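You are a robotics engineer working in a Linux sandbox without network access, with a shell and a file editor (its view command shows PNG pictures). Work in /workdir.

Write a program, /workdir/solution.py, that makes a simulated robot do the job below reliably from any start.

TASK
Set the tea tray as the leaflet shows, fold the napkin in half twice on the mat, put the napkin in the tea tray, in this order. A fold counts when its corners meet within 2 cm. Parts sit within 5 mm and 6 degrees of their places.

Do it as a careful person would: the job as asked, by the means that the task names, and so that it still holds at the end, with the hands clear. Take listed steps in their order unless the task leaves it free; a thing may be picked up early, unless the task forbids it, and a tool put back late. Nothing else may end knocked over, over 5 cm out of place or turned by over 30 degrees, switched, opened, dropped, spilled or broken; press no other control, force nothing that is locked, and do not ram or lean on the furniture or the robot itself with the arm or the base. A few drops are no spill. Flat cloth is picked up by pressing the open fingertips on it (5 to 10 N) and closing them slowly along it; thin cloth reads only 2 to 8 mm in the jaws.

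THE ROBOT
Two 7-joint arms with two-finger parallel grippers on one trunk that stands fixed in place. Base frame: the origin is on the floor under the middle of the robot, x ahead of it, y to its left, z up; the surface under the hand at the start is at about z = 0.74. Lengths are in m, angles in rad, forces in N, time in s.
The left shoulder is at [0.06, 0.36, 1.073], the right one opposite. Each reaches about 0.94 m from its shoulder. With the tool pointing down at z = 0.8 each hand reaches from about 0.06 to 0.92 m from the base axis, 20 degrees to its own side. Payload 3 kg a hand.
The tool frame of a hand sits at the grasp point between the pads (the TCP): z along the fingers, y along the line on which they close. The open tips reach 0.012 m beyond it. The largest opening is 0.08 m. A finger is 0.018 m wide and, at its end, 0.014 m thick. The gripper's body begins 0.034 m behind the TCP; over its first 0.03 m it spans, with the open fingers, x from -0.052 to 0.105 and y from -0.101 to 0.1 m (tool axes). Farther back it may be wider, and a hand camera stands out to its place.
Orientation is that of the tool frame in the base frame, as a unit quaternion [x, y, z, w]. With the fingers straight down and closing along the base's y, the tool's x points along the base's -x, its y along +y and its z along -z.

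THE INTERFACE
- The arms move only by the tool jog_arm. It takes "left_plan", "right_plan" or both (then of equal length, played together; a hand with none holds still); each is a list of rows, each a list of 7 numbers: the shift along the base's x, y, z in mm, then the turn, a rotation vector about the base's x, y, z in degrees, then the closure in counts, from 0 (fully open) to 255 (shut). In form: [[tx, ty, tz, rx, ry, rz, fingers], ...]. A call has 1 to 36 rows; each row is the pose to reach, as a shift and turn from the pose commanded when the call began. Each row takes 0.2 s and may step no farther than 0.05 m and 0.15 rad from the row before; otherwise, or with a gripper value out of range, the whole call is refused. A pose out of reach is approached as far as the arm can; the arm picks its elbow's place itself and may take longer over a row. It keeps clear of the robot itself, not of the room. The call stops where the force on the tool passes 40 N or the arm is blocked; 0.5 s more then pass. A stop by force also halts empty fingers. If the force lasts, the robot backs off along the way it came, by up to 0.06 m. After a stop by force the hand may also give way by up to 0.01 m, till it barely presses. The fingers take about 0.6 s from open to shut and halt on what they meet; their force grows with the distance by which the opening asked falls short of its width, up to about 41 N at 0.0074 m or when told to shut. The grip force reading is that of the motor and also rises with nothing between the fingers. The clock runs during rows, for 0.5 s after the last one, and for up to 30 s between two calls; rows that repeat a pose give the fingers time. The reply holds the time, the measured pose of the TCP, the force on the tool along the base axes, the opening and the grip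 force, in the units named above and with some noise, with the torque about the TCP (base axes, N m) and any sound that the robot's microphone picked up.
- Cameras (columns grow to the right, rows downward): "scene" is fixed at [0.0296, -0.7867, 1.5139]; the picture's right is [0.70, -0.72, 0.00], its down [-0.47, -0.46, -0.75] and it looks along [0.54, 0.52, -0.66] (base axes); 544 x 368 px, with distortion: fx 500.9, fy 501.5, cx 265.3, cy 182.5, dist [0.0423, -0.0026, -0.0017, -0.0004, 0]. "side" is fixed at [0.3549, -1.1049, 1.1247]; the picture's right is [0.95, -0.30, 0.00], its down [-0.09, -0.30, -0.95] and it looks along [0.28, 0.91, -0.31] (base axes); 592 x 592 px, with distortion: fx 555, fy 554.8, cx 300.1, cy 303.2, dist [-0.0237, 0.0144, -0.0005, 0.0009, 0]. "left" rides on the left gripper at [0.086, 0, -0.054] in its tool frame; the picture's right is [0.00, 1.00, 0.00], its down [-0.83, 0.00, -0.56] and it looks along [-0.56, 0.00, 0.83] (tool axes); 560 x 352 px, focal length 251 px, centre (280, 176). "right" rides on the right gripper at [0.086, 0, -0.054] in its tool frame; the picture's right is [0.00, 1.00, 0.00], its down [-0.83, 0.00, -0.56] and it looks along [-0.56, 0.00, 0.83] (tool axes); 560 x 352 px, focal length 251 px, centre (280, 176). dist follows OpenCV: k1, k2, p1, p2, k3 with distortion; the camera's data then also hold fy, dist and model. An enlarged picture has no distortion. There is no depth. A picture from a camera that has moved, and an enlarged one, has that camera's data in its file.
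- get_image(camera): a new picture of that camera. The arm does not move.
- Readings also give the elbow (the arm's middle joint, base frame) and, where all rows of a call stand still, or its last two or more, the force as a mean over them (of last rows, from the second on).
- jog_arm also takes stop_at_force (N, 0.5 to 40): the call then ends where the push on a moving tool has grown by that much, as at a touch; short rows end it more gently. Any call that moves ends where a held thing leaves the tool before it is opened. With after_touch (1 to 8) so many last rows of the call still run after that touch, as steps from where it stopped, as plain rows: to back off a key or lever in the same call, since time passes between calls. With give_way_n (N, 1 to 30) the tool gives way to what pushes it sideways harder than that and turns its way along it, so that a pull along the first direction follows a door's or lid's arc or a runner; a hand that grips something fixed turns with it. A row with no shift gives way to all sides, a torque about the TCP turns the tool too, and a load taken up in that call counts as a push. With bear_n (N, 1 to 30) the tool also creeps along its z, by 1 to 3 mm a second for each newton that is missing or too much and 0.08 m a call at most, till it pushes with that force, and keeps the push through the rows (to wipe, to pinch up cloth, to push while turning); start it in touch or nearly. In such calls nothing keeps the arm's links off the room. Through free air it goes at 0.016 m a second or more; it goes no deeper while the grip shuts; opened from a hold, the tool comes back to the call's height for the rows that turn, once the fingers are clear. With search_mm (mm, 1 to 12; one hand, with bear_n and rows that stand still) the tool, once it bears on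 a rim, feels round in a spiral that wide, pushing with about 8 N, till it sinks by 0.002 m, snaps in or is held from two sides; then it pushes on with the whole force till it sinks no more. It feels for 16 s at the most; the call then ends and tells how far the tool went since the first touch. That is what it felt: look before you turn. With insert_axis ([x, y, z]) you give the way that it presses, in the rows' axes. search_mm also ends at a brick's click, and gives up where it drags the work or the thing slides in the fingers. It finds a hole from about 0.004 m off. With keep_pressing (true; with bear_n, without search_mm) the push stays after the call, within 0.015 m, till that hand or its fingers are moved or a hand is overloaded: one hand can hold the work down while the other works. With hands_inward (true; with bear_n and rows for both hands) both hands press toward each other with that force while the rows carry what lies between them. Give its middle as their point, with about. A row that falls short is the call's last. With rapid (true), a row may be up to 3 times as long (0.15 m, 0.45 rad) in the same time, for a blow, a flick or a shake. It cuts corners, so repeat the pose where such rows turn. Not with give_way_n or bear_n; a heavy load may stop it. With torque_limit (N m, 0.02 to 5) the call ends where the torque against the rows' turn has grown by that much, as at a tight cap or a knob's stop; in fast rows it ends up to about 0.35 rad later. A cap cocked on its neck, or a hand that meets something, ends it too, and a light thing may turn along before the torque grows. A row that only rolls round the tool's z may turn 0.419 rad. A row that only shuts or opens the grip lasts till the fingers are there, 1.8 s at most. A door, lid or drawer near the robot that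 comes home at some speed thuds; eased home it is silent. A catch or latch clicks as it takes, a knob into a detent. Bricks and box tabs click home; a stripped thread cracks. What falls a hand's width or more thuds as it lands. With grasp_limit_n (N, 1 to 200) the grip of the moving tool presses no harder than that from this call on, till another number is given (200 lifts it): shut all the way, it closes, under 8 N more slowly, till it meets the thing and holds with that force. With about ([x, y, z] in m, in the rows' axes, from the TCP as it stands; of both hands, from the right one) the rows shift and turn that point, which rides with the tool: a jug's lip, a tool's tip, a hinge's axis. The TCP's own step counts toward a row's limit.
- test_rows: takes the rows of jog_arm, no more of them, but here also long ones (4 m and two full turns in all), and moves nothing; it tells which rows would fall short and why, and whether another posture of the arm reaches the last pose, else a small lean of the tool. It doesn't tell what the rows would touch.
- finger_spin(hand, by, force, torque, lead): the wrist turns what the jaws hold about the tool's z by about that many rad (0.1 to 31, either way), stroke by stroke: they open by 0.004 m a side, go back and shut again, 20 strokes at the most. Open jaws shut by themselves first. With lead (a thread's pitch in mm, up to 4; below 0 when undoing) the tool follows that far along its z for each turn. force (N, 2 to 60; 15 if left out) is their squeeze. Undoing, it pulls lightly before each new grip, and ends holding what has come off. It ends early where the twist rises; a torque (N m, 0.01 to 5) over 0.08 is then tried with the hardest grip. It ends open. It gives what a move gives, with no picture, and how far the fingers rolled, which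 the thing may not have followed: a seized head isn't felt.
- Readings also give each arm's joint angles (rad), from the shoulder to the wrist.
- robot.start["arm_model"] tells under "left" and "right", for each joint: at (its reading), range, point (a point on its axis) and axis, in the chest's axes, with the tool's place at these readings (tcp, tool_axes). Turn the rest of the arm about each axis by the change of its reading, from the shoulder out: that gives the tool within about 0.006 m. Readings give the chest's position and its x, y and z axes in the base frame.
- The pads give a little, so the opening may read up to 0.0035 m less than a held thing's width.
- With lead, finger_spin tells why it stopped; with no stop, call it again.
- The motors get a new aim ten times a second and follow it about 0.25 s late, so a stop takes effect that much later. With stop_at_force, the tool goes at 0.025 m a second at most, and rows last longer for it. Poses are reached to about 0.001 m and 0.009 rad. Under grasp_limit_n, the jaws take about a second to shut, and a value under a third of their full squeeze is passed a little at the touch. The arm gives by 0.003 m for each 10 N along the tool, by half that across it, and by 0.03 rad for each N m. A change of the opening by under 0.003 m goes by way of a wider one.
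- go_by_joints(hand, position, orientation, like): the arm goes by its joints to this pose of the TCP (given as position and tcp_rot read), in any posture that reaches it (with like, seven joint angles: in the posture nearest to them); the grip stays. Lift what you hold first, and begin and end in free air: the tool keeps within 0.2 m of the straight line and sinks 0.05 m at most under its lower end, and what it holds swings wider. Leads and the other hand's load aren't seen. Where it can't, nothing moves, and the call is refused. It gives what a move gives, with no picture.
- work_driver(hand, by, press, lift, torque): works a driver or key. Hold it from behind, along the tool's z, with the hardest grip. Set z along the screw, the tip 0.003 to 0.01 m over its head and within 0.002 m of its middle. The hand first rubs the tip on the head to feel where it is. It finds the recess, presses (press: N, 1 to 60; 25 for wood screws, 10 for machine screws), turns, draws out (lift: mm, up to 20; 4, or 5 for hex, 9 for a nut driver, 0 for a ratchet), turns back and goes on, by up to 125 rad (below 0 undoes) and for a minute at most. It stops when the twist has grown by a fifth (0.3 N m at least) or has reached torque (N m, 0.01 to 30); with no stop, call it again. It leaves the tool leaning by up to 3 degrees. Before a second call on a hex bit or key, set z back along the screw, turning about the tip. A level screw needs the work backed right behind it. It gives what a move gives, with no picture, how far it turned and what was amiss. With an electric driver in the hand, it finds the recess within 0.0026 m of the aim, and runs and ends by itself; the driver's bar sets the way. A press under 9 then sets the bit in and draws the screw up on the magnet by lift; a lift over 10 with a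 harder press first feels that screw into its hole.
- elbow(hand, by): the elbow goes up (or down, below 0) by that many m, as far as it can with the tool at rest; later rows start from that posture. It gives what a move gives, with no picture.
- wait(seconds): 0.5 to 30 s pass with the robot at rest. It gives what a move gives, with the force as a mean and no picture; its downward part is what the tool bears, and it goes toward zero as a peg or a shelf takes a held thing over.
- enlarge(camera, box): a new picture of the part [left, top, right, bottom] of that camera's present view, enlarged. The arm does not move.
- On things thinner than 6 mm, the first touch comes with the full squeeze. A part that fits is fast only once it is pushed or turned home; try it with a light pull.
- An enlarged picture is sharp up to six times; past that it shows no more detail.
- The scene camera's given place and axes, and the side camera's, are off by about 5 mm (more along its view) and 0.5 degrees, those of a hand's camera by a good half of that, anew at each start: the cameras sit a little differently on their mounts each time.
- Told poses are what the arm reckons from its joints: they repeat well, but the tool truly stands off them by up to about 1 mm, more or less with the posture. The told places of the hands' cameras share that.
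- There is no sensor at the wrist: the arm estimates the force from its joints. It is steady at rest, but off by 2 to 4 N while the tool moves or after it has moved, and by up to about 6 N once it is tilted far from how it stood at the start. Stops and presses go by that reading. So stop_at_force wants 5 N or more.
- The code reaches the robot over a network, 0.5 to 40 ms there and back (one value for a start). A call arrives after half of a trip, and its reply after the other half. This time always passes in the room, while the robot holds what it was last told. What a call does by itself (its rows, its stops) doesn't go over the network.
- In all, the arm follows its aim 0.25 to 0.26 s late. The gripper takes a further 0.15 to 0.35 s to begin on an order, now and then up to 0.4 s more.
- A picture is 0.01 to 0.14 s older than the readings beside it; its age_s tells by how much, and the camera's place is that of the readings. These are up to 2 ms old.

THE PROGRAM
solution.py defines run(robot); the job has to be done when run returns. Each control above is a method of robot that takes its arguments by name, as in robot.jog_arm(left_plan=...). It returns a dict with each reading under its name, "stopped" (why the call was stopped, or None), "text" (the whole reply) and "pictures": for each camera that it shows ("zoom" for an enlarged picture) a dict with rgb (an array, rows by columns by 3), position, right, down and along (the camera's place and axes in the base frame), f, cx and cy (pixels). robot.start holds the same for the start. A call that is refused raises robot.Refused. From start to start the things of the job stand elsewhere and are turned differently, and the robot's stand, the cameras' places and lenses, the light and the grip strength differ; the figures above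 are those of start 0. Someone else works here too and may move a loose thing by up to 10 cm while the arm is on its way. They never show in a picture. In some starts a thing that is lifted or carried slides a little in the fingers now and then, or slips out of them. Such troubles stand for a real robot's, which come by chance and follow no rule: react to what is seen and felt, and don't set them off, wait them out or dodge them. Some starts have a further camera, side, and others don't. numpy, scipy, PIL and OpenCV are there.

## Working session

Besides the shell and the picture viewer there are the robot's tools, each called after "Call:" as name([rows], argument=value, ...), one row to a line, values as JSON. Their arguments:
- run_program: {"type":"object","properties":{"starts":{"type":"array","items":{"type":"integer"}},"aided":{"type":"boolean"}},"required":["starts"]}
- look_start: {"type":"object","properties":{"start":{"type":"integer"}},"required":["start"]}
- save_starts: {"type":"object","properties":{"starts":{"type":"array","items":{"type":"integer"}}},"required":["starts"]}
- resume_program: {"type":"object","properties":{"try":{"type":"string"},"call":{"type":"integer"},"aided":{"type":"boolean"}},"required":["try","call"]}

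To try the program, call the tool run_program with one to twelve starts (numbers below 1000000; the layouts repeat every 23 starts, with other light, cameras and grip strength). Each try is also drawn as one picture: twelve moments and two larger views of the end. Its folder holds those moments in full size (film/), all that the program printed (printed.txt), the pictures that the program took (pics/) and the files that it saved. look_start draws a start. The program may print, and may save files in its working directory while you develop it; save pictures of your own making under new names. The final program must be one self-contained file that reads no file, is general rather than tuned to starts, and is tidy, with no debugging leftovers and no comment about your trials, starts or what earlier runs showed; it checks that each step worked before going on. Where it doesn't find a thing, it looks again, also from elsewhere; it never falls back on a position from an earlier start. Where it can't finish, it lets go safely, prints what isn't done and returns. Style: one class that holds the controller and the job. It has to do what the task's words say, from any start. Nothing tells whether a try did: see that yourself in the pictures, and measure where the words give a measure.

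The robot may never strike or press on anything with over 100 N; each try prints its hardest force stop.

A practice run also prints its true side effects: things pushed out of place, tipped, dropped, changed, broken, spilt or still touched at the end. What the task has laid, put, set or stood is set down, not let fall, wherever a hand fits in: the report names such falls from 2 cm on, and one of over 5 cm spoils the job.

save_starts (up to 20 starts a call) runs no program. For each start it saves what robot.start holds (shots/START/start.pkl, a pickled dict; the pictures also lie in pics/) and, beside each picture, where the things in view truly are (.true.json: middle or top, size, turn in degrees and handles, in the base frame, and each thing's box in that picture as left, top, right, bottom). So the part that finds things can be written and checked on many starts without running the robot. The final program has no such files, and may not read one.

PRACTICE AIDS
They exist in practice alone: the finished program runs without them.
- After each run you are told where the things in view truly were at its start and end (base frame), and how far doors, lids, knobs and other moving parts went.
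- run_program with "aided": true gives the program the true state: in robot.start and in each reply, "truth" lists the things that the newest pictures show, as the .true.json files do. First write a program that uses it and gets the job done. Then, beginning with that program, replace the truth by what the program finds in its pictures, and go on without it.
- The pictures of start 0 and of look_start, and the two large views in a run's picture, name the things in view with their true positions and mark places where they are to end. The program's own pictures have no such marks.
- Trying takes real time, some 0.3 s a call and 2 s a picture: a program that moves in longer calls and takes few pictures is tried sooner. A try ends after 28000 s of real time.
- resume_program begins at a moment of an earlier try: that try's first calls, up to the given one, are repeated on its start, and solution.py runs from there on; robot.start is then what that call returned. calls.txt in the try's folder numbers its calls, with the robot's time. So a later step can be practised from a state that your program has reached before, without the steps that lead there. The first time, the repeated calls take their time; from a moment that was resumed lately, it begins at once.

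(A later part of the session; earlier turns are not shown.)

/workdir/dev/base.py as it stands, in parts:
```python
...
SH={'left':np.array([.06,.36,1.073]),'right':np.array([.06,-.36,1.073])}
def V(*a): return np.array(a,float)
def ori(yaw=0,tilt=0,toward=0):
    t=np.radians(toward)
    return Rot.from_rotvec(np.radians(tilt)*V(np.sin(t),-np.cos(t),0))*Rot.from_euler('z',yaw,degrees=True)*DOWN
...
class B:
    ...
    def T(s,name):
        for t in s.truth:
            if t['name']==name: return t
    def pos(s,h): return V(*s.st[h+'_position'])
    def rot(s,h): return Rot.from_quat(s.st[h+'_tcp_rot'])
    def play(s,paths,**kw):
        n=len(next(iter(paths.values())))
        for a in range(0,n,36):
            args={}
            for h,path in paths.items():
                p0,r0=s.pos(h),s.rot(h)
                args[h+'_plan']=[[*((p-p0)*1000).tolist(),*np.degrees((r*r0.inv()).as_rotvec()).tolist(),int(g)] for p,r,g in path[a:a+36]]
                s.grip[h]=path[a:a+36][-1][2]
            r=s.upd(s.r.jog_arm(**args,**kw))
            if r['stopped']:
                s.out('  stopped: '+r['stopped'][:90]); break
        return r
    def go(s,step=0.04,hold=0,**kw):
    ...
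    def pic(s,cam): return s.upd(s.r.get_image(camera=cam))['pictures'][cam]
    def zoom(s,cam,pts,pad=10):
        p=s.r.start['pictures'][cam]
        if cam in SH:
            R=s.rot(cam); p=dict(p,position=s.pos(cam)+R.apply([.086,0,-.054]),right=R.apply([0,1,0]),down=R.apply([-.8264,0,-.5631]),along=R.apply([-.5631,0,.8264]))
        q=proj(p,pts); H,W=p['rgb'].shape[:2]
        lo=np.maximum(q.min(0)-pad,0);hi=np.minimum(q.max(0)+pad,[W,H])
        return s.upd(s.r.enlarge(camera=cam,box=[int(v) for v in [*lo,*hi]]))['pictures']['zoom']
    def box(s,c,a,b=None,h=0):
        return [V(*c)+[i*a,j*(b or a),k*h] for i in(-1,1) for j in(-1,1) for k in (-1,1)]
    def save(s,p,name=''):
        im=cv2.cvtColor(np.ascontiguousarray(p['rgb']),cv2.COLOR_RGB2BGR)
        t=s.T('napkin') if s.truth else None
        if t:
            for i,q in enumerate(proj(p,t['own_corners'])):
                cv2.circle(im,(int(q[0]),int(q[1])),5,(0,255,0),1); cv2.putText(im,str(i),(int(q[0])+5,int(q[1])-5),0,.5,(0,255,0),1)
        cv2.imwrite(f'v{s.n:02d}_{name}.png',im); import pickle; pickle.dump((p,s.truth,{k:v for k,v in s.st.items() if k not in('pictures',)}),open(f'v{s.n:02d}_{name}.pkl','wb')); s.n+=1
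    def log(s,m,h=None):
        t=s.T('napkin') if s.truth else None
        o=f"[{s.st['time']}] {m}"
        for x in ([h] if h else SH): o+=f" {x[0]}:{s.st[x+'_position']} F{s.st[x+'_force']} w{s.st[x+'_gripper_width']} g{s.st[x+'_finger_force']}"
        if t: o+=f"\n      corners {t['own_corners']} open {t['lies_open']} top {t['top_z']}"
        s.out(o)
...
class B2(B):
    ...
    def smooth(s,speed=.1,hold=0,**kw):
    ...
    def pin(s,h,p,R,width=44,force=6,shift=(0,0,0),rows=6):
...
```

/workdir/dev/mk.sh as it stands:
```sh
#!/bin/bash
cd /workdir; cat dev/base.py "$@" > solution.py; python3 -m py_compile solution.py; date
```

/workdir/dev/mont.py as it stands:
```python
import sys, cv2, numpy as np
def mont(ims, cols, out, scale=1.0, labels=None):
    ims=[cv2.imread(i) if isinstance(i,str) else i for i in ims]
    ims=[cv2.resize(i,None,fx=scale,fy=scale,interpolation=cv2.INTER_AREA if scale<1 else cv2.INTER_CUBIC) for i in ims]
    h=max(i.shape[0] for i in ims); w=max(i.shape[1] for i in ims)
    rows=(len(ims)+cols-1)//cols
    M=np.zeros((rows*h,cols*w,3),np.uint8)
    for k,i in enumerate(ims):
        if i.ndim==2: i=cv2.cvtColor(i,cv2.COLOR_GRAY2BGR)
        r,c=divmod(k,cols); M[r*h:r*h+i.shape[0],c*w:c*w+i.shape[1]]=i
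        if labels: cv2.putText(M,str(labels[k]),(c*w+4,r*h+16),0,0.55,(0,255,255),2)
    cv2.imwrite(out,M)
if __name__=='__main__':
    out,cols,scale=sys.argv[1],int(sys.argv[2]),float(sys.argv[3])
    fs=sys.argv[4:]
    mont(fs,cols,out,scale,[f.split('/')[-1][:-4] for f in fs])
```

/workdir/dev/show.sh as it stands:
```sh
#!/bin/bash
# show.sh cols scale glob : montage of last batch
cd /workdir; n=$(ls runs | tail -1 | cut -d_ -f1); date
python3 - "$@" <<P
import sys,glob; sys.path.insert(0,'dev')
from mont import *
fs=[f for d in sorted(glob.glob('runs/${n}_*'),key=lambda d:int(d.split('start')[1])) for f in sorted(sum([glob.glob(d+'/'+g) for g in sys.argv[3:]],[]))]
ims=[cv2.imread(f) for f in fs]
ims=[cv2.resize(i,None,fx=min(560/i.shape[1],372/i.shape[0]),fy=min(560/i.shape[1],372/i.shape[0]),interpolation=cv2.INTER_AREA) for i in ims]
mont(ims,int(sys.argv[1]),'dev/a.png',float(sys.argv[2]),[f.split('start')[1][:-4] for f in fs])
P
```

Call:
run_program(starts=[6,9,12,15], aided=true)

```text
start 6: the program crashed; ended at 119 s after 55 calls; force stops 2, the hardest at 44 N; side effects: tray napkin is still touched; picture: runs/009_start6/film.png
truly, at the start (base frame, m): tea tray middle [0.548, -0.343, 0.751], turned 167.0 degrees; tea caddy middle [0.825, 0.315, 0.776], turned -155.0 degrees; sugar tin middle [0.588, 0.524, 0.767], turned 85.0 degrees; milk powder tin middle [0.702, 0.391, 0.765], turned -50.0 degrees; enamel cup middle [0.485, 0.487, 0.771], turned 0.0 degrees; napkin middle [0.524, 0.078, 0.761], its own corners [[0.434, 0.126, 0.744], [0.495, 0.047, 0.743], [0.635, -0.031, 0.744], [0.529, 0.152, 0.744]], 30% lying open; mat top [0.52, 0.095, 0.743], turned -90.0 degrees; tea tray top [0.586, -0.351, 0.746],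 turned 167.0 degrees; tea tray leaflet middle [0.858, -0.032, 0.873], turned -93.0 degrees
truly, at the end (base frame, m): tea tray middle [0.548, -0.343, 0.751], turned 167.0 degrees; tea caddy middle [0.825, 0.315, 0.776], turned -155.0 degrees; sugar tin middle [0.588, 0.524, 0.767], turned 85.0 degrees; milk powder tin middle [0.702, 0.391, 0.765], turned -50.0 degrees; enamel cup middle [0.485, 0.487, 0.771], turned 0.0 degrees; napkin middle [0.572, 0.152, 0.751], its own corners [[0.516, -0.053, 0.748], [0.659, 0.057, 0.743], [0.536, 0.254, 0.753], [0.652, 0.13, 0.744]], 40% lying open; mat top [0.52, 0.095, 0.743], turned -90.0 degrees; tea tray top [0.586, -0.351, 0.746], turned 167.0 degrees; tea tray leaflet middle [0.858, -0.032, 0.873], turned -93.0 degrees
Traceback (most recent call last):
  File "solution.py", line 183, in run
    if s.pin(h,q,ori(ang-90*sg),w,shift=nrm*w/2000): break
       ~~~~~^^^^^^^^^^^^^^^^^^^^^^^^^^^^^^^^^^^^^^^
  File "solution.py", line 134, in pin
    s.go(**{h:[((p[0],p[1],.745),)]},step=.005,stop_at_force=force)
    ~~~~^^^^^^^^^^^^^^^^^^^^^^^^^^^^^^^^^^^^^^^^^^^^^^^^^^^^^^^^^^^
  File "solution.py", line 56, in go
    return s.play(paths,**kw)
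           ~~~~~~^^^^^^^^^^^^
  File "solution.py", line 33, in play
    r=s.upd(s.r.jog_arm(**args,**kw))
            ~~~~~~~~~~~^^^^^^^^^^^^^
Refused: row 1 steps farther than a row can; nothing moved

start 9: the program ran to its end; ended at 151 s after 62 calls; force stops 0; side effects: none; picture: runs/009_start9/film.png
truly, at the start (base frame, m): tea tray middle [0.512, -0.371, 0.751], turned -162.0 degrees; tea caddy middle [0.826, 0.295, 0.776], turned -46.0 degrees; sugar tin middle [0.432, 0.463, 0.767], turned 3.0 degrees; milk powder tin middle [0.66, 0.414, 0.765], turned -51.0 degrees; enamel cup middle [0.539, 0.498, 0.771], turned 101.0 degrees; napkin middle [0.502, 0.113, 0.76], its own corners [[0.448, 0.207, 0.744], [0.479, 0.094, 0.744], [0.543, -0.033, 0.744], [0.547, 0.193, 0.744]], 31% lying open; mat top [0.52, 0.095, 0.743], turned -90.0 degrees; tea tray top [0.548, -0.36, 0.746], turned -162.0 degrees; tea tray leaflet middle [0.849, -0.033, 0.873], turned -99.0 degrees
truly, at the end (base frame, m): tea tray middle [0.512, -0.371, 0.751], turned -162.0 degrees; tea caddy middle [0.826, 0.295, 0.776], turned -46.0 degrees; sugar tin middle [0.432, 0.463, 0.767], turned 3.0 degrees; milk powder tin middle [0.66, 0.414, 0.765], turned -51.0 degrees; enamel cup middle [0.539, 0.498, 0.771], turned 101.0 degrees; napkin middle [0.527, 0.146, 0.756], its own corners [[0.568, -0.019, 0.744], [0.606, 0.059, 0.744], [0.554, 0.237, 0.745], [0.543, 0.179, 0.749]], 31% lying open; mat top [0.52, 0.095, 0.743], turned -90.0 degrees; tea tray top [0.548, -0.36, 0.746], turned -162.0 degrees; tea tray leaflet middle [0.849, -0.033, 0.873], turned -99.0 degrees

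start 12: the program ran to its end; ended at 167 s after 75 calls; force stops 2, the hardest at 40 N; side effects: none; picture: runs/009_start12/film.png
truly, at the start (base frame, m): tea tray middle [0.538, -0.429, 0.751], turned 173.0 degrees; tea caddy middle [0.767, 0.29, 0.776], turned -11.0 degrees; sugar tin middle [0.332, 0.351, 0.767], turned 143.0 degrees; milk powder tin middle [0.381, 0.45, 0.765], turned 150.0 degrees; enamel cup middle [0.498, 0.413, 0.771], turned -53.0 degrees; napkin middle [0.47, -0.009, 0.762], its own corners [[0.446, 0.087, 0.744], [0.443, -0.019, 0.744], [0.497, -0.168, 0.744], [0.514, 0.058, 0.744]], 28% lying open; mat top [0.47, 0.045, 0.743], turned -90.0 degrees; tea tray top [0.576, -0.434, 0.746], turned 173.0 degrees; tea tray leaflet middle [0.805, -0.039, 0.873], turned -92.0 degrees
truly, at the end (base frame, m): tea tray middle [0.538, -0.429, 0.751], turned 173.0 degrees; tea caddy middle [0.767, 0.29, 0.776], turned -11.0 degrees; sugar tin middle [0.331, 0.347, 0.768], turned 142.0 degrees; milk powder tin middle [0.381, 0.45, 0.765], turned 150.0 degrees; enamel cup middle [0.498, 0.413, 0.771], turned -53.0 degrees; napkin middle [0.531, 0.044, 0.754], its own corners [[0.602, -0.1, 0.744], [0.576, -0.05, 0.759], [0.595, 0.145, 0.758], [0.603, 0.192, 0.744]], 38% lying open; mat top [0.47, 0.045, 0.743], turned -90.0 degrees; tea tray top [0.576, -0.434, 0.746], turned 173.0 degrees; tea tray leaflet middle [0.807, -0.039, 0.873], turned -92.0 degrees

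start 15: the program crashed; ended at 132 s after 59 calls; force stops 3, the hardest at 40 N; side effects: tray napkin is still touched; picture: runs/009_start15/film.png
truly, at the start (base frame, m): tea tray middle [0.613, -0.407, 0.751], turned 161.0 degrees; tea caddy middle [0.832, 0.212, 0.776], turned 48.0 degrees; sugar tin middle [0.476, 0.47, 0.767], turned 87.0 degrees; milk powder tin middle [0.41, 0.349, 0.765], turned -97.0 degrees; enamel cup middle [0.493, 0.38, 0.771], turned -169.0 degrees; napkin middle [0.537, 0.023, 0.762], its own corners [[0.48, 0.088, 0.744], [0.494, -0.015, 0.744], [0.633, -0.075, 0.744], [0.542, 0.106, 0.744]], 30% lying open; mat top [0.57, 0.045, 0.743], turned -90.0 degrees; tea tray top [0.649, -0.419, 0.746], turned 161.0 degrees; tea tray leaflet middle [0.912, -0.065, 0.873], turned -90.0 degrees
truly, at the end (base frame, m): tea tray middle [0.613, -0.407, 0.751], turned 161.0 degrees; tea caddy middle [0.832, 0.212, 0.776], turned 48.0 degrees; sugar tin middle [0.476, 0.47, 0.767], turned 87.0 degrees; milk powder tin middle [0.41, 0.349, 0.765], turned -97.0 degrees; enamel cup middle [0.493, 0.38, 0.771], turned -169.0 degrees; napkin middle [0.577, 0.211, 0.757], its own corners [[0.776, 0.243, 0.742], [0.62, 0.18, 0.744], [0.385, 0.215, 0.749], [0.636, 0.168, 0.785]], 28% lying open; mat top [0.57, 0.045, 0.743], turned -90.0 degrees; tea tray top [0.649, -0.419, 0.746], turned 161.0 degrees; tea tray leaflet middle [0.912, -0.065, 0.873], turned -90.0 degrees
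Traceback (most recent call last):
  File "solution.py", line 183, in run
    if s.pin(h,q,ori(ang-90*sg),w,shift=nrm*w/2000): break
       ~~~~~^^^^^^^^^^^^^^^^^^^^^^^^^^^^^^^^^^^^^^^
  File "solution.py", line 134, in pin
    s.go(**{h:[((p[0],p[1],.745),)]},step=.005,stop_at_force=force)
    ~~~~^^^^^^^^^^^^^^^^^^^^^^^^^^^^^^^^^^^^^^^^^^^^^^^^^^^^^^^^^^^
  File "solution.py", line 56, in go
    return s.play(paths,**kw)
           ~~~~~~^^^^^^^^^^^^
  File "solution.py", line 33, in play
    r=s.upd(s.r.jog_arm(**args,**kw))
            ~~~~~~~~~~~^^^^^^^^^^^^^
Refused: row 1 steps farther than a row can; nothing moved
```

```bash
cd /workdir; dev/show.sh 6 0.56 'v*tri.png' 'v*flat.png' 'v*hang.png' 'v*half.png' 'v*fold1.png'; for d in runs/009_*; do echo $d; grep -hE "pinched" $d/log.txt | awk '{printf "%s ",$(NF-1)}'; echo;  grep -A1 -hE "flat|half|fold1" $d/log.txt | grep corners; done
```

```text
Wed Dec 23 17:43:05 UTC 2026
runs/009_start12
w0.002 w0.0022 w0.0 w0.0 w0.0401 w0.0014 w0.0 w0.0016 w0.0 w0.0018 
      corners [[0.569, -0.178, 0.744], [0.686, -0.161, 0.751], [0.58, -0.003, 0.744], [0.349, -0.183, 0.75]] open 0.44 top 0.796
      corners [[0.604, -0.098, 0.744], [0.432, -0.04, 0.866], [0.435, 0.145, 0.871], [0.609, 0.189, 0.744]] open 0.46 top 0.882
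      corners [[0.602, -0.1, 0.744], [0.576, -0.05, 0.759], [0.595, 0.145, 0.758], [0.603, 0.192, 0.744]] open 0.38 top 0.79
runs/009_start15
w0.0021 w0.0019 w0.0027 w0.0 w0.0 w0.0 w0.0013 
      corners [[0.773, 0.235, 0.743], [0.62, 0.18, 0.744], [0.385, 0.215, 0.749], [0.636, 0.168, 0.785]] open 0.28 top 0.786
runs/009_start6
w0.0021 w0.0021 w0.0029 w0.0021 w0.0 w0.0 w0.0012 
      corners [[0.516, -0.053, 0.748], [0.677, 0.129, 0.744], [0.519, 0.255, 0.744], [0.65, 0.131, 0.744]] open 0.41 top 0.785
runs/009_start9
w0.0022 w0.0022 w0.0018 w0.0 w0.0126 w0.0027 w0.0018 
      corners [[0.672, -0.043, 0.745], [0.352, 0.007, 0.757], [0.477, 0.292, 0.747], [0.6, 0.174, 0.766]] open 0.67 top 0.788
      corners [[0.482, -0.019, 0.854], [0.605, 0.059, 0.744], [0.562, 0.242, 0.757], [0.539, 0.187, 0.813]] open 0.33 top 0.904
      corners [[0.568, -0.019, 0.744], [0.606, 0.059, 0.744], [0.554, 0.237, 0.745], [0.543, 0.179, 0.749]] open 0.31 top 0.795
```

View /workdir/dev/a.png

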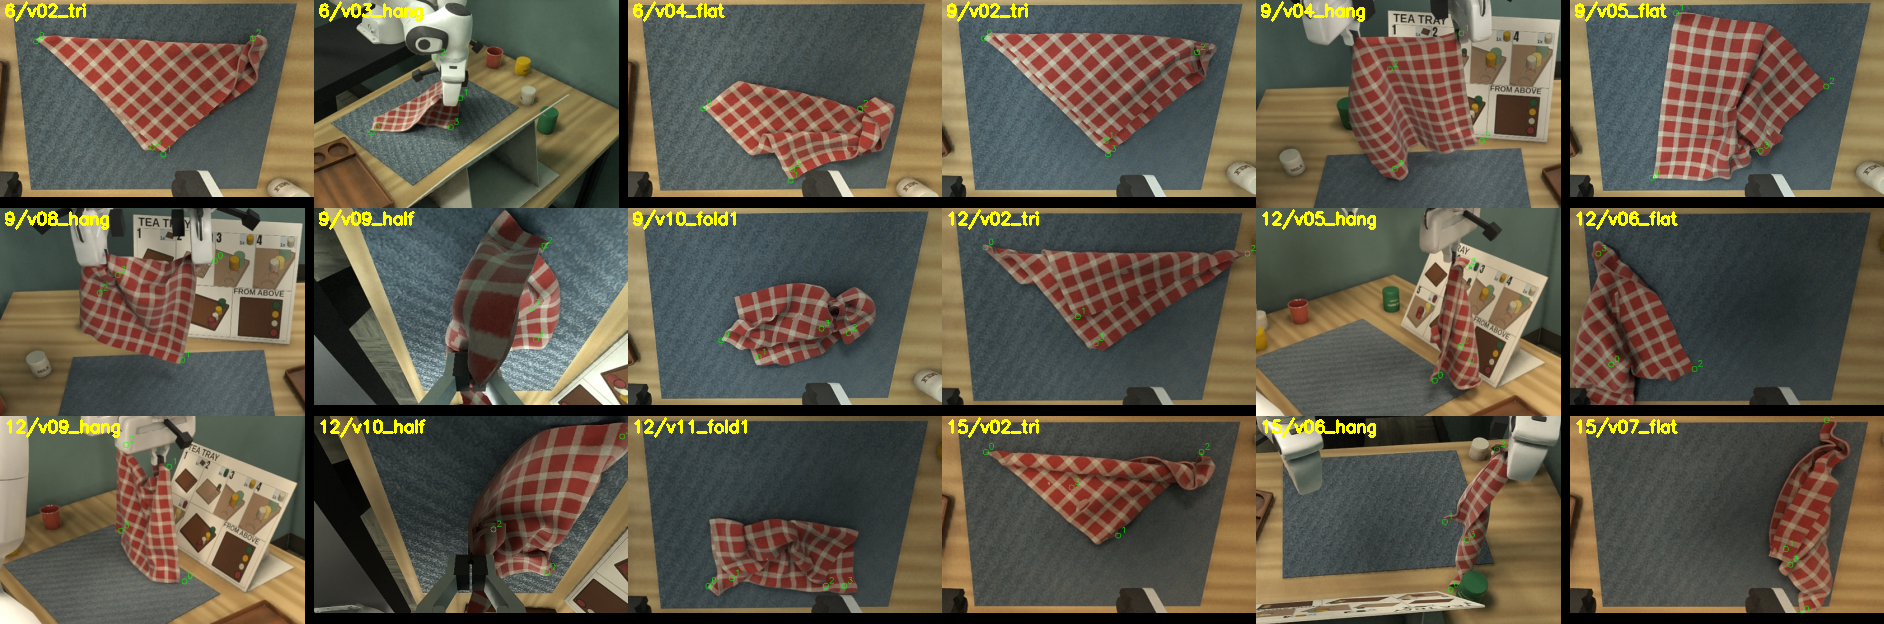

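```bash
cd /workdir; for d in runs/009_*; do echo $d; grep -v corners $d/log.txt | grep -B1 -A1 "stopped" | grep -v "changed by as" | grep -B1 -A1 stopped | cut -c1-170; done; grep -v corners runs/009_start15/log.txt | grep -v stopped | sed -n 8,22p | cut -c1-150; python3 dev/mont.py dev/a.png 3 0.7 runs/009_start15/v0[345]*.png runs/009_start12/v0[34]*.png runs/009_start9/v03*.png
```

```text
runs/009_start12
corner 2 0.8544698544698545 42.65239089386081 -137.3476091061392
  stopped: stopped in row 5 (left hand): the force on the tool passed its limit at 40 N (the readings
[65.6] down l:[0.3835, 0.3317, 0.807] F[-0.4, 1.6, -1.9] w0.0439 g0.0
--
[77.9] down l:[0.3943, 0.3433, 0.752] F[-1.4, 2.4, -1.0] w0.0601 g0.1
  stopped: stopped in row 2 (left hand): the force on the tool passed its limit at 40 N (the readings
[79.2] pinched l:[0.3942, 0.3432, 0.7521] F[1.4, 0.7, -1.7] w0.0401 g0.1
runs/009_start15
corner 1 0.458474355636553 -139.4864306208949 40.51356937910509
  stopped: stopped in row 5 (right hand): the force on the tool passed its limit at 40 N (the reading
[76.8] down r:[0.5692, 0.0738, 0.8556] F[0.4, -0.8, 3.1] w0.0456 g0.1
[79.3] pinched r:[0.569, 0.0737, 0.8557] F[-0.3, -2.8, 5.1] w0.0 g29.6
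  stopped: stopped in row 3 (right hand): the force on the tool passed its limit at 40 N (the reading
[83.1] down r:[0.5592, 0.0686, 0.8585] F[-2.1, -1.2, 2.4] w0.0543 g0.1
[85.6] pinched r:[0.5594, 0.0691, 0.8581] F[-1.0, -2.9, 6.5] w0.0 g31.8
  stopped: stopped in row 3 (right hand): the force on the tool passed its limit at 40 N (the reading
[88.6] down r:[0.5526, 0.0637, 0.8573] F[-1.9, -0.7, 2.7] w0.0623 g0.1
runs/009_start6
[77.8] pinched r:[0.5699, 0.1239, 0.7568] F[-1.8, 3.4, 6.1] w0.0021 g34.8
  stopped: stopped in row 10 (right hand): the force on the tool passed its limit at 42 N (the readin
[81.3] stretched l:[0.4792, 0.2391, 0.8744] F[-2.6, -2.3, -1.4] w0.0029 g27.6 r:[0.6022, 0.0888, 0.8704] F[0.2, 1.5, -0.4] w0.0019 g34.9
  stopped: stopped in row 8 (left hand): the force on the tool passed its limit at 44 N (the readings
  stopped: stopped in row 6 (left hand): the arm was blocked (forearm on something outside); the comm
[91.3] flat l:[0.5274, 0.2829, 1.0387] F[-0.9, 0.6, 0.0] w0.0396 g0.1 r:[0.5002, -0.0055, 1.0493] F[1.2, -1.7, -0.3] w0.08 g0.1
runs/009_start9
[42.5] pinched r:[0.6044, 0.0377, 0.7571] F[-0.2, -1.4, 4.2] w0.0019 g38.6
[60.2] tri l:[0.4974, 0.4218, 1.0945] F[1.2, 0.0, 0.4] w0.0391 g0.0 r:[0.5493, -0.0546, 1.0506] F[-3.0, -0.3, 0.1] w0.0796 g0.0
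corner 2 0.500780031201248 8.72501840147008 -171.2749815985299
[67.9] down l:[0.4822, 0.2064, 0.7593] F[1.9, 0.0, 2.6] w0.0443 g0.2
[70.6] pinched l:[0.4824, 0.2059, 0.7588] F[1.7, -0.1, 6.1] w0.0027 g41.0
corner 1 0.458474355636553 -139.4864306208949 40.51356937910509
[76.8] down r:[0.5692, 0.0738, 0.8556] F[0.4, -0.8, 3.1] w0.0456 g0.1
[79.3] pinched r:[0.569, 0.0737, 0.8557] F[-0.3, -2.8, 5.1] w0.0 g29.6
[83.1] down r:[0.5592, 0.0686, 0.8585] F[-2.1, -1.2, 2.4] w0.0543 g0.1
[85.6] pinched r:[0.5594, 0.0691, 0.8581] F[-1.0, -2.9, 6.5] w0.0 g31.8
[88.6] down r:[0.5526, 0.0637, 0.8573] F[-1.9, -0.7, 2.7] w0.0623 g0.1
[91.3] pinched r:[0.5522, 0.0639, 0.8577] F[-1.9, -2.8, 5.9] w0.0 g29.4
[101.6] stretched l:[0.7207, 0.2456, 1.0899] F[1.8, 1.4, 1.2] w0.0027 g41.6 r:[0.7199, -0.155, 1.0905] F[-1.8, -0.8, 2.5] w0.0 g29.7
[119.5] flat l:[0.4998, 0.4193, 1.0994] F[1.5, 0.5, 1.2] w0.0397 g0.0 r:[0.5497, -0.0534, 1.0498] F[-1.6, 0.1, 2.1] w0.08 g0.2
[128.6] pinched l:[0.7388, 0.2652, 0.7574] F[1.2, -1.0, 6.3] w0.0013 g41.0
```

View /workdir/dev/a.png

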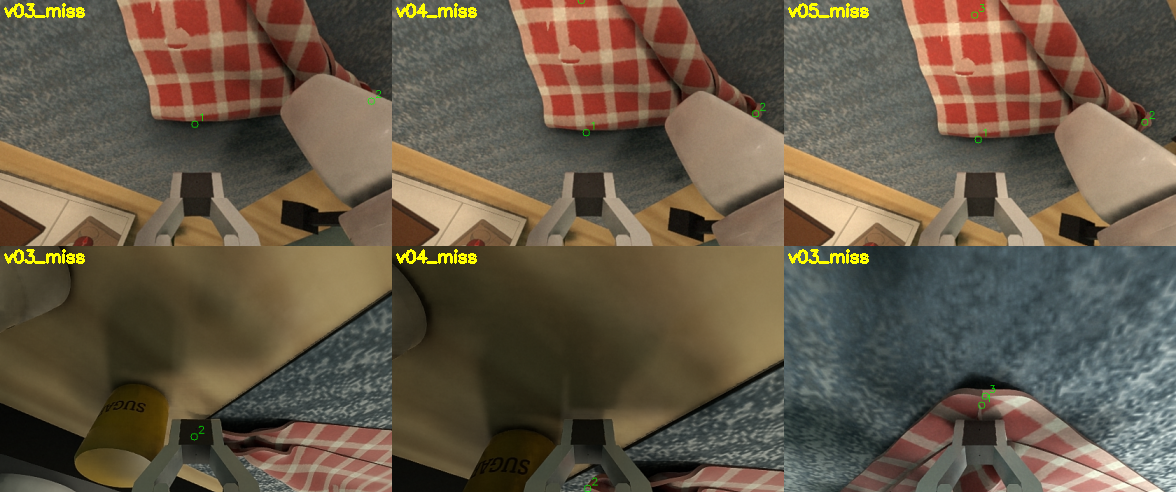

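```bash
cd /workdir; grep -n enlarge runs/009_start9/calls.txt; cat > dev/e6.py <<'E'
class E(B2):
    m=V(.52,.095,.743)
    def look(s,name):
        m=s.m; b=s.pos('right')
        s.go(right=[((b[0],b[1],max(b[2],.95)),),((m[0]-.02,m[1]-.08,1.05),ori(0,-20,0),0)])
        p=s.zoom('right',s.box(m,.18,.25)); s.save(p,name); s.log(name,'right'); return p
    def park(s):
        a,b=s.pos('left'),s.pos('right')
        s.go(left=[(a+[0,0,.1],),((.5,.42,1.1),)],right=[(b+[0,0,.1],),(b+[0,0,.3],)])
    def edge(s,A,Bc,w=36,along=.016,rim=.016):
        e=A-Bc; e[2]=0; e/=np.linalg.norm(e); nrm=V(-e[1],e[0],0); ang=np.degrees(np.arctan2(e[1],e[0]))-90
        if nrm@(V(*s.T('napkin')['centre'])-A)<0: nrm=-nrm
        s.go(right=[((.5,-.25,1.05),ori(90))],left=[((.5,.4,1.05),ori(-90))])
        for h,c,sg in(('left',A,1),('right',Bc,-1)):
            for ww in (w,w+8,w+16):
                q=c-e*sg*along+nrm*(ww/2000+rim)
                if s.pin(h,q,ori(ang-90*sg),ww,shift=nrm*ww/2000): break
                s.go(**{h:[(s.pos(h)+[0,0,.05],)]})
            s.save(s.pic(h),'grip')
        s.d=np.linalg.norm(s.pos('left')-s.pos('right'))/2
    def two(s,*w,**k): s.smooth(left=[((x,s.m[1]+s.d,z),ori(-90)) for x,z in w],right=[((x,s.m[1]-s.d,z),ori(90)) for x,z in w],**k)
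    def unpin(s,shift,w=36,rows=5):
        g=255*(1-w/80)
        s.play({h:[(s.pos(h)+V(*shift)*min(1,(i+1)/rows),s.rot(h),255+(g-255)*min(1,(i+1)/rows)) for i in range(rows+2)] for h in SH})
def run(robot):
    s=E(robot); m=s.m
    C=s.C()
    s.edge(C[2],C[1],w=40,along=.025,rim=.02); s.d=.125
    s.two((.45,.85),(m[0]+.15,1.08),hold=3)
    s.two((m[0]+.17,1.02),(m[0]-.11,.757))
    s.unpin((-.018,0,0)); s.park(); s.look('flat')
    C=s.C(); far=sorted(np.argsort(-C[:,0])[:2],key=lambda i:-C[i,1])
    s.edge(C[far[0]],C[far[1]])
    s.two((m[0]+.08,.85),(m[0]+.13,1.07),hold=5)
    s.two((m[0]+.13,1.01),(m[0]-.05,.89))
    s.save(s.pic('left'),'half'); s.log('half'); s.save(s.zoom('scene',s.box(m,.2,.25,.05)),'half'); C=s.C(); x=C[C[:,2]<.76,0].mean()
    s.two((x-.10,.86),(x-.04,.81),(x-.05,.758))
    s.log('landed')
    s.unpin((.018,0,0))
    s.park()
    s.look('fold1')
E
dev/mk.sh dev/e6.py
```

```text
3:3 3.1 s enlarge
12:12 32.9 s enlarge
22:22 60.0 s enlarge
39:39 98.6 s enlarge
44:44 112.8 s enlarge
55:55 135.9 s enlarge
62:62 150.9 s enlarge
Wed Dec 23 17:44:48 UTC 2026
```

```bash
cd /workdir; sed -n 43,45p runs/009_start9/calls.txt; sed -i 's/s.r=robot; s.st=dict(robot.start); s.grip={.left.:0,.right.:0}; s.n=0/s.r=robot; s.st=dict(robot.start); s.grip={h:255*(1-s.st[h+"_gripper_width"]\/.0801) if s.st[h+"_gripper_width"]>.012 else 255 for h in SH}; s.n=0/; s/        p=s.r.start\[.pictures.\]\[cam\]/        p=s.r.start["pictures"].get(cam) or s.pic(cam); s.r.start["pictures"][cam]=p/' dev/base.py; sed -i 's/int(g)\] for/int(np.clip(g,0,255))] for/' dev/base.py; dev/mk.sh dev/e6.py
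```

```text
43 112.8 s jog_arm
44 112.8 s enlarge
45 115.2 s jog_arm
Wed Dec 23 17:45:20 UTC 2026
```

Call:
resume_program(try="009_start9", call=43, aided=true)

```text
start 9: the program ran to its end; ended at 204 s after 47 calls; force stops 0; side effects: none; picture: runs/010_start9/film.png
truly, at the start (base frame, m): tea tray middle [0.512, -0.371, 0.751], turned -162.0 degrees; tea caddy middle [0.826, 0.295, 0.776], turned -46.0 degrees; sugar tin middle [0.432, 0.463, 0.767], turned 3.0 degrees; milk powder tin middle [0.66, 0.414, 0.765], turned -51.0 degrees; enamel cup middle [0.539, 0.498, 0.771], turned 101.0 degrees; napkin middle [0.502, 0.113, 0.76], its own corners [[0.448, 0.207, 0.744], [0.479, 0.094, 0.744], [0.543, -0.033, 0.744], [0.547, 0.193, 0.744]], 31% lying open; mat top [0.52, 0.095, 0.743], turned -90.0 degrees; tea tray top [0.548, -0.36, 0.746], turned -162.0 degrees; tea tray leaflet middle [0.849, -0.033, 0.873], turned -99.0 degrees
truly, at the end (base frame, m): tea tray middle [0.512, -0.371, 0.751], turned -162.0 degrees; tea caddy middle [0.826, 0.295, 0.776], turned -46.0 degrees; sugar tin middle [0.432, 0.463, 0.767], turned 3.0 degrees; milk powder tin middle [0.66, 0.414, 0.765], turned -51.0 degrees; enamel cup middle [0.539, 0.498, 0.771], turned 101.0 degrees; napkin middle [0.588, 0.099, 0.749], its own corners [[0.663, -0.058, 0.744], [0.649, -0.048, 0.744], [0.658, 0.262, 0.746], [0.658, 0.238, 0.754]], 42% lying open; mat top [0.52, 0.095, 0.743], turned -90.0 degrees; tea tray top [0.548, -0.36, 0.746], turned -162.0 degrees; tea tray leaflet middle [0.849, -0.033, 0.873], turned -99.0 degrees
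```

```bash
cd /workdir; dev/show.sh 4 0.7 'v*.png'; d=$(ls -d runs/* | tail -1); echo $d; grep -hE "pinched" $d/log.txt | awk '{printf "%s ",$(NF-1)}'; echo;  grep -A1 -hE "flat|half|fold1|landed" $d/log.txt | grep -v '^--' | cut -c1-150; grep -h "limit\|blocked" $d/log.txt
```

```text
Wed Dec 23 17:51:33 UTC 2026
runs/010_start9
w0.0022 w0.0 w0.0024 w0.0 w0.0021 w0.0 w0.0019 
[154.7] flat r:[0.4998, 0.0155, 1.0499] F[-0.4, 1.8, 1.2] w0.08 g0.0
      corners [[0.673, -0.073, 0.745], [0.422, -0.034, 0.744], [0.426, 0.249, 0.747], [0.655, 0.252, 0.759]] open 0.7 top 0.778
[192.8] half l:[0.4705, 0.2426, 0.8904] F[0.9, 0.4, 0.2] w0.0021 g21.9 r:[0.4695, -0.0524, 0.8904] F[0.4, -0.9, -1.0] w0.0019 g22.1
      corners [[0.479, -0.062, 0.848], [0.65, -0.057, 0.744], [0.657, 0.259, 0.745], [0.493, 0.26, 0.855]] open 0.54 top 0.892
[196.0] landed l:[0.6032, 0.2422, 0.7576] F[3.0, -0.1, 0.0] w0.0021 g21.9 r:[0.6037, -0.0517, 0.7586] F[-2.3, 1.2, 5.1] w0.0019 g21.6
      corners [[0.632, -0.063, 0.746], [0.65, -0.057, 0.743], [0.658, 0.262, 0.745], [0.636, 0.25, 0.75]] open 0.41 top 0.773
[204.4] fold1 r:[0.5009, 0.0151, 1.0494] F[1.3, 0.0, 1.0] w0.08 g0.1
      corners [[0.663, -0.058, 0.744], [0.649, -0.048, 0.744], [0.658, 0.262, 0.746], [0.658, 0.238, 0.754]] open 0.42 top 0.773
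```

View /workdir/dev/a.png

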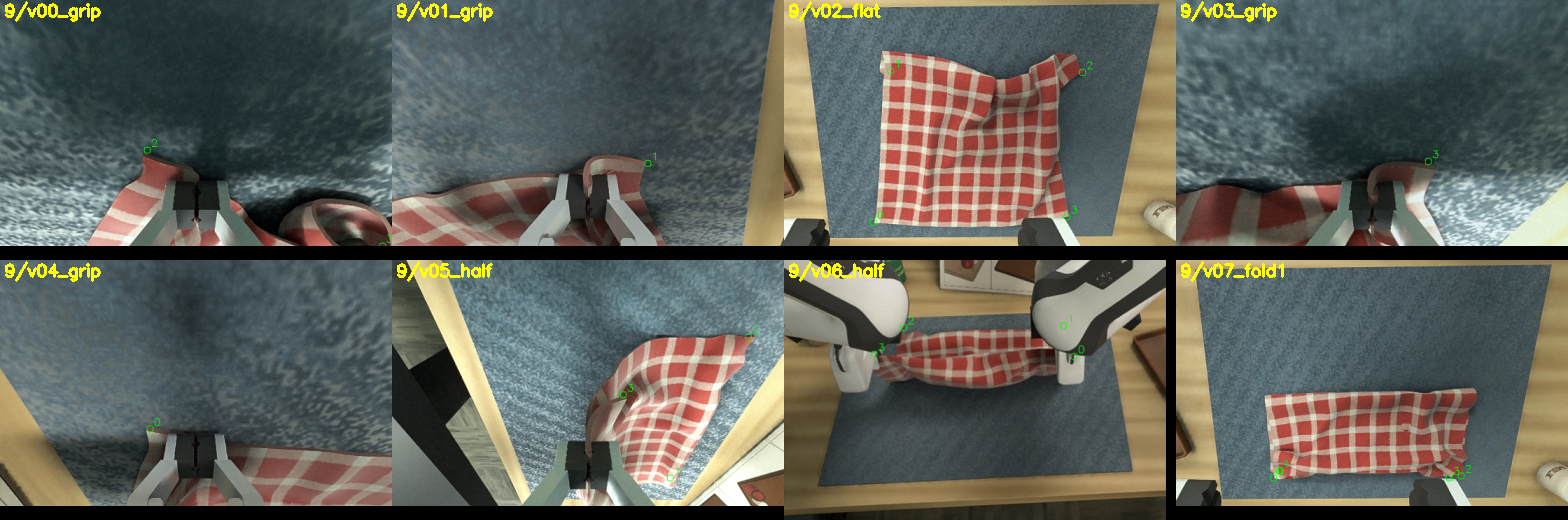

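```bash
cd /workdir; tail -2 runs/010_start9/calls.txt; python3 - <<'E'
s=open('dev/e6.py').read()
open('dev/base.py','a').write(s[:s.index('def run')])
E
cat > dev/e7.py <<'E'
def run(robot):
    s=E(robot); m=s.m
    s.go(right=[((.58,-.1,.95),ori(90))],left=[((.58,.3,.95),ori(0))])
    s.pin('left',(.585,.25),ori(0,6,-90),70,force=8,shift=(0,-.03,0),rows=10)
    s.save(s.pic('left'),'a')
    s.pin('right',(.585,-.035),ori(90),78,force=9,rows=10)
    s.save(s.pic('right'),'b')
    s.go(left=[(s.pos('left')+[0,0,.1],)],right=[(s.pos('right')+[0,0,.1],)],step=.015)
    s.log('lifted')
    s.save(s.zoom('scene',s.box(m+[.05,0,.05],.1,.2,.05)),'up')
    s.save(s.pic('right'),'b')
E
dev/mk.sh dev/e7.py
cat > dev/res.sh <<'E'
cd /workdir; dev/show.sh ${1:-4} ${2:-0.7} 'v*.png'; d=$(ls -d runs/* | tail -1); echo $d; grep -hE "pinched" $d/log.txt | awk '{printf "%s %s | ",$6,$(NF-1)}'; echo;  grep -A1 -hE "lifted|fold|landed" $d/log.txt | grep -v '^--' | cut -c1-150; grep -h "limit\|blocked" $d/log.txt
E
chmod +x dev/res.sh
```

```text
89 204.4 s jog_arm
90 204.4 s enlarge
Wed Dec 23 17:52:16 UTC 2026
```

Call:
resume_program(try="010_start9", call=89, aided=true)

```text
start 9: the program ran to its end; ended at 224 s after 13 calls; force stops 0; side effects: tray napkin is still touched; picture: runs/011_start9/film.png
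truly, at the start (base frame, m): tea tray middle [0.512, -0.371, 0.751], turned -162.0 degrees; tea caddy middle [0.826, 0.295, 0.776], turned -46.0 degrees; sugar tin middle [0.432, 0.463, 0.767], turned 3.0 degrees; milk powder tin middle [0.66, 0.414, 0.765], turned -51.0 degrees; enamel cup middle [0.539, 0.498, 0.771], turned 101.0 degrees; napkin middle [0.502, 0.113, 0.76], its own corners [[0.448, 0.207, 0.744], [0.479, 0.094, 0.744], [0.543, -0.033, 0.744], [0.547, 0.193, 0.744]], 31% lying open; mat top [0.52, 0.095, 0.743], turned -90.0 degrees; tea tray top [0.548, -0.36, 0.746], turned -162.0 degrees; tea tray leaflet middle [0.849, -0.033, 0.873], turned -99.0 degrees
truly, at the end (base frame, m): tea tray middle [0.512, -0.371, 0.751], turned -162.0 degrees; tea caddy middle [0.826, 0.295, 0.776], turned -46.0 degrees; sugar tin middle [0.432, 0.463, 0.767], turned 3.0 degrees; milk powder tin middle [0.66, 0.414, 0.765], turned -51.0 degrees; enamel cup middle [0.539, 0.498, 0.771], turned 101.0 degrees; napkin middle [0.594, 0.091, 0.794], its own corners [[0.61, -0.072, 0.822], [0.654, -0.053, 0.744], [0.653, 0.259, 0.746], [0.631, 0.245, 0.84]], 33% lying open; mat top [0.52, 0.095, 0.743], turned -90.0 degrees; tea tray top [0.548, -0.36, 0.746], turned -162.0 degrees; tea tray leaflet middle [0.849, -0.033, 0.873], turned -99.0 degrees
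```

```bash
cd /workdir; dev/res.sh
```

```text
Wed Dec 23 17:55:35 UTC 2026
runs/011_start9
F[-1.5, w0.0022 | F[-1.2, w0.0035 | 
[224.3] lifted l:[0.586, 0.2202, 0.857] F[1.1, -0.3, -0.6] w0.0022 g13.7 r:[0.585, -0.0356, 0.8523] F[-0.3, -0.8, -0.8] w0.003 g22.1
      corners [[0.61, -0.072, 0.822], [0.654, -0.053, 0.744], [0.653, 0.259, 0.746], [0.63, 0.245, 0.839]] open 0.33 top 0.87
```

View /workdir/dev/a.png

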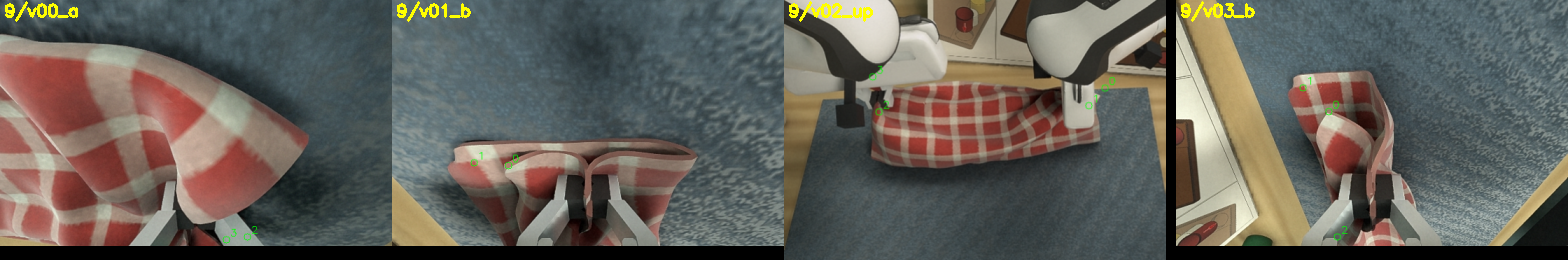

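```bash
cd /workdir; cat > dev/res.sh <<'E'
cd /workdir; dev/show.sh ${1:-4} ${2:-0.7} 'v*.png'; d=$(ls -d runs/* | tail -1); echo $d; grep -hE "pinched" $d/log.txt | awk '{printf "%s %s | ",$5,$(NF-1)}'; echo;  grep -A1 -hE "lifted|fold|landed" $d/log.txt | grep corners | cut -c1-150; grep -h "limit\|blocked" $d/log.txt
E
cat > dev/e7.py <<'E'
def run(robot):
    s=E(robot); m=s.m
    s.go(right=[((.58,-.1,.95),ori(135))],left=[((.58,.3,.95),ori(-90))])
    s.pin('left',(.535,.235),ori(-90),70,force=7,shift=(.035,0,0),rows=10)
    s.save(s.pic('left'),'a')
    s.pin('right',(.663-.022,-.06+.022),ori(135),79,force=8,rows=10)
    s.save(s.pic('right'),'b')
    s.go(left=[(s.pos('left')+[0,0,.1],)],right=[(s.pos('right')+[0,0,.1],)],step=.015)
    s.log('lifted')
    s.save(s.pic('left'),'a')
    s.save(s.pic('right'),'b')
E
dev/mk.sh dev/e7.py
```

```text
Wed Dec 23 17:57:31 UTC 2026
```

Call:
resume_program(try="010_start9", call=89, aided=true)

```text
start 9: the program ran to its end; ended at 227 s after 12 calls; force stops 0; side effects: tray napkin is still touched; picture: runs/012_start9/film.png
truly, at the start (base frame, m): tea tray middle [0.512, -0.371, 0.751], turned -162.0 degrees; tea caddy middle [0.826, 0.295, 0.776], turned -46.0 degrees; sugar tin middle [0.432, 0.463, 0.767], turned 3.0 degrees; milk powder tin middle [0.66, 0.414, 0.765], turned -51.0 degrees; enamel cup middle [0.539, 0.498, 0.771], turned 101.0 degrees; napkin middle [0.502, 0.113, 0.76], its own corners [[0.448, 0.207, 0.744], [0.479, 0.094, 0.744], [0.543, -0.033, 0.744], [0.547, 0.193, 0.744]], 31% lying open; mat top [0.52, 0.095, 0.743], turned -90.0 degrees; tea tray top [0.548, -0.36, 0.746], turned -162.0 degrees; tea tray leaflet middle [0.849, -0.033, 0.873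], turned -99.0 degrees
truly, at the end (base frame, m): tea tray middle [0.512, -0.371, 0.751], turned -162.0 degrees; tea caddy middle [0.826, 0.295, 0.776], turned -46.0 degrees; sugar tin middle [0.432, 0.463, 0.767], turned 3.0 degrees; milk powder tin middle [0.66, 0.414, 0.765], turned -51.0 degrees; enamel cup middle [0.539, 0.498, 0.771], turned 101.0 degrees; napkin middle [0.597, 0.097, 0.814], its own corners [[0.652, -0.05, 0.858], [0.652, -0.057, 0.847], [0.63, 0.243, 0.744], [0.627, 0.223, 0.753]], 23% lying open; mat top [0.52, 0.095, 0.743], turned -90.0 degrees; tea tray top [0.548, -0.36, 0.746], turned -162.0 degrees; tea tray leaflet middle [0.849, -0.033, 0.873], turned -99.0 degrees
```

```bash
cd /workdir; dev/res.sh
```

```text
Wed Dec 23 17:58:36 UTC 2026
runs/012_start9
0.757] w0.0042 | 0.7561] w0.0029 | 
      corners [[0.652, -0.05, 0.858], [0.652, -0.057, 0.847], [0.63, 0.243, 0.744], [0.627, 0.223, 0.753]] open 0.23 top 0.875
```

View /workdir/dev/a.png

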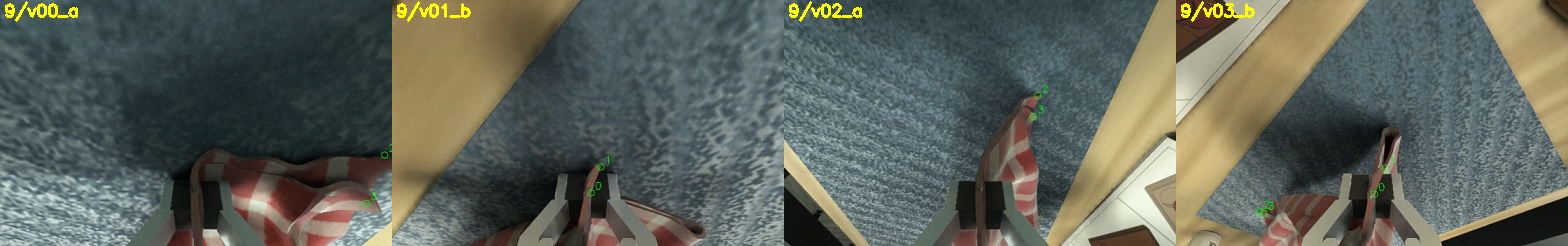

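```bash
cd /workdir; cat > dev/e7.py <<'E'
def run(robot):
    s=E(robot); m=s.m
    s.go(right=[((.58,-.1,.95),ori(0))],left=[((.58,.3,.95),ori(0))])
    s.pin('left',(.585,.272-.035),ori(0,2.5,-90),70,force=7,shift=(0,-.035,0),rows=10)
    s.save(s.pic('left'),'a')
    s.pin('right',(.585,-.072+.035),ori(0,1,90),70,force=8,shift=(0,.035,0),rows=10) if 0 else None
    s.go(left=[(s.pos('left')+[0,0,.1],)],step=.015)
    s.log('lifted')
    s.save(s.pic('left'),'a')
    s.go(left=[(s.pos('left')+[0,0.04,-.09],),(s.pos('left')+[0,0.04,-.09],None,100),(s.pos('left')+[0,.1,.1],)],step=.015)
    s.pin('right',(.585,-.072+.035),ori(0,1,90),70,force=8,shift=(0,.035,0),rows=10)
    s.save(s.pic('right'),'b')
    s.go(right=[(s.pos('right')+[0,0,.1],)],step=.015)
    s.log('lifted')
    s.save(s.pic('right'),'b')
E
dev/mk.sh dev/e7.py
```

```text
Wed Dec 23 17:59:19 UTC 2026
```

Call:
resume_program(try="010_start9", call=89, aided=true)

```text
start 9: the program ran to its end; ended at 230 s after 14 calls; force stops 0; side effects: tray napkin is still touched; picture: runs/013_start9/film.png
truly, at the start (base frame, m): tea tray middle [0.512, -0.371, 0.751], turned -162.0 degrees; tea caddy middle [0.826, 0.295, 0.776], turned -46.0 degrees; sugar tin middle [0.432, 0.463, 0.767], turned 3.0 degrees; milk powder tin middle [0.66, 0.414, 0.765], turned -51.0 degrees; enamel cup middle [0.539, 0.498, 0.771], turned 101.0 degrees; napkin middle [0.502, 0.113, 0.76], its own corners [[0.448, 0.207, 0.744], [0.479, 0.094, 0.744], [0.543, -0.033, 0.744], [0.547, 0.193, 0.744]], 31% lying open; mat top [0.52, 0.095, 0.743], turned -90.0 degrees; tea tray top [0.548, -0.36, 0.746], turned -162.0 degrees; tea tray leaflet middle [0.849, -0.033, 0.873], turned -99.0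 degrees
truly, at the end (base frame, m): tea tray middle [0.512, -0.371, 0.751], turned -162.0 degrees; tea caddy middle [0.826, 0.295, 0.776], turned -46.0 degrees; sugar tin middle [0.432, 0.463, 0.767], turned 3.0 degrees; milk powder tin middle [0.66, 0.414, 0.765], turned -51.0 degrees; enamel cup middle [0.539, 0.498, 0.771], turned 101.0 degrees; napkin middle [0.59, 0.12, 0.766], its own corners [[0.608, -0.045, 0.787], [0.633, -0.033, 0.744], [0.643, 0.288, 0.744], [0.655, 0.264, 0.744]], 39% lying open; mat top [0.52, 0.095, 0.743], turned -90.0 degrees; tea tray top [0.548, -0.36, 0.746], turned -162.0 degrees; tea tray leaflet middle [0.849, -0.033, 0.873], turned -99.0 degrees
```

```bash
cd /workdir; dev/res.sh
```

```text
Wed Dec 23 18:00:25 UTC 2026
runs/013_start9
0.7565] w0.004 | 0.7564] w0.0067 | 
      corners [[0.662, -0.035, 0.746], [0.648, -0.034, 0.743], [0.621, 0.249, 0.838], [0.642, 0.24, 0.837]] open 0.36 top 0.868
      corners [[0.607, -0.044, 0.787], [0.633, -0.033, 0.744], [0.643, 0.288, 0.744], [0.655, 0.264, 0.744]] open 0.39 top 0.858
```

View /workdir/dev/a.png

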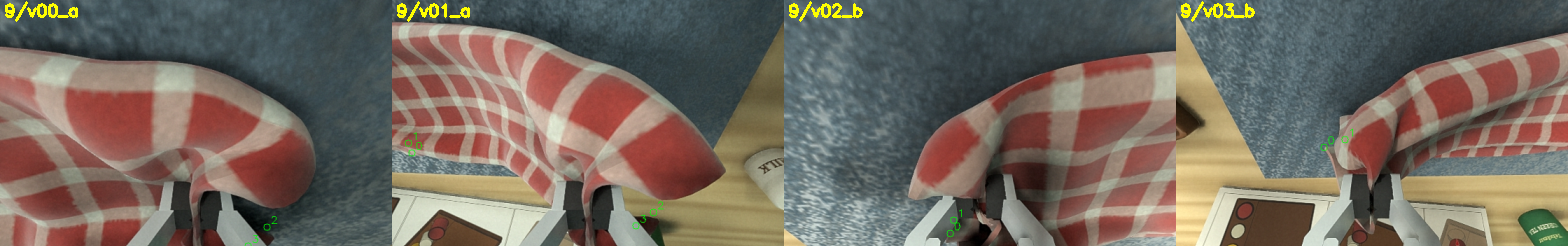

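```bash
cd /workdir; cat > dev/e7.py <<'E'
def run(robot):
    s=E(robot); m=s.m
    s.go(right=[((.5,-.35,1.05),ori(0))],left=[((.58,.3,.95),ori(0))])
    s.pin('left',(.585,.268-.022),ori(0,4,-90),44,force=7,shift=(0,-.022,0),rows=8)
    s.save(s.pic('left'),'a')
    y0=s.pos('left')[1]; y1=-.053+.036
    s.smooth(left=[((.585,y0-.02,.81),ori(0)),((.585,.12,.865),),((.585,.06,.85),ori(0,15,90)),((.585,y1+.01,.80),ori(0,35,90)),((.585,y1,.772),)],speed=.06)
    s.log('landed'); s.save(s.pic('left'),'a'); s.save(s.zoom('scene',s.box(m+[.05,-.05,.05],.1,.15,.05)),'up')
    P=s.pos('left')
    s.go(left=[(P+[0,0,.005],None,180),(P+[0,-.005,.01],None,150),(P+[0,-.04,.06],),((.55,.3,1.05),ori(0))],step=.01)
    s.look('fold2')
E
dev/mk.sh dev/e7.py
```

```text
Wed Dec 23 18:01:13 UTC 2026
```

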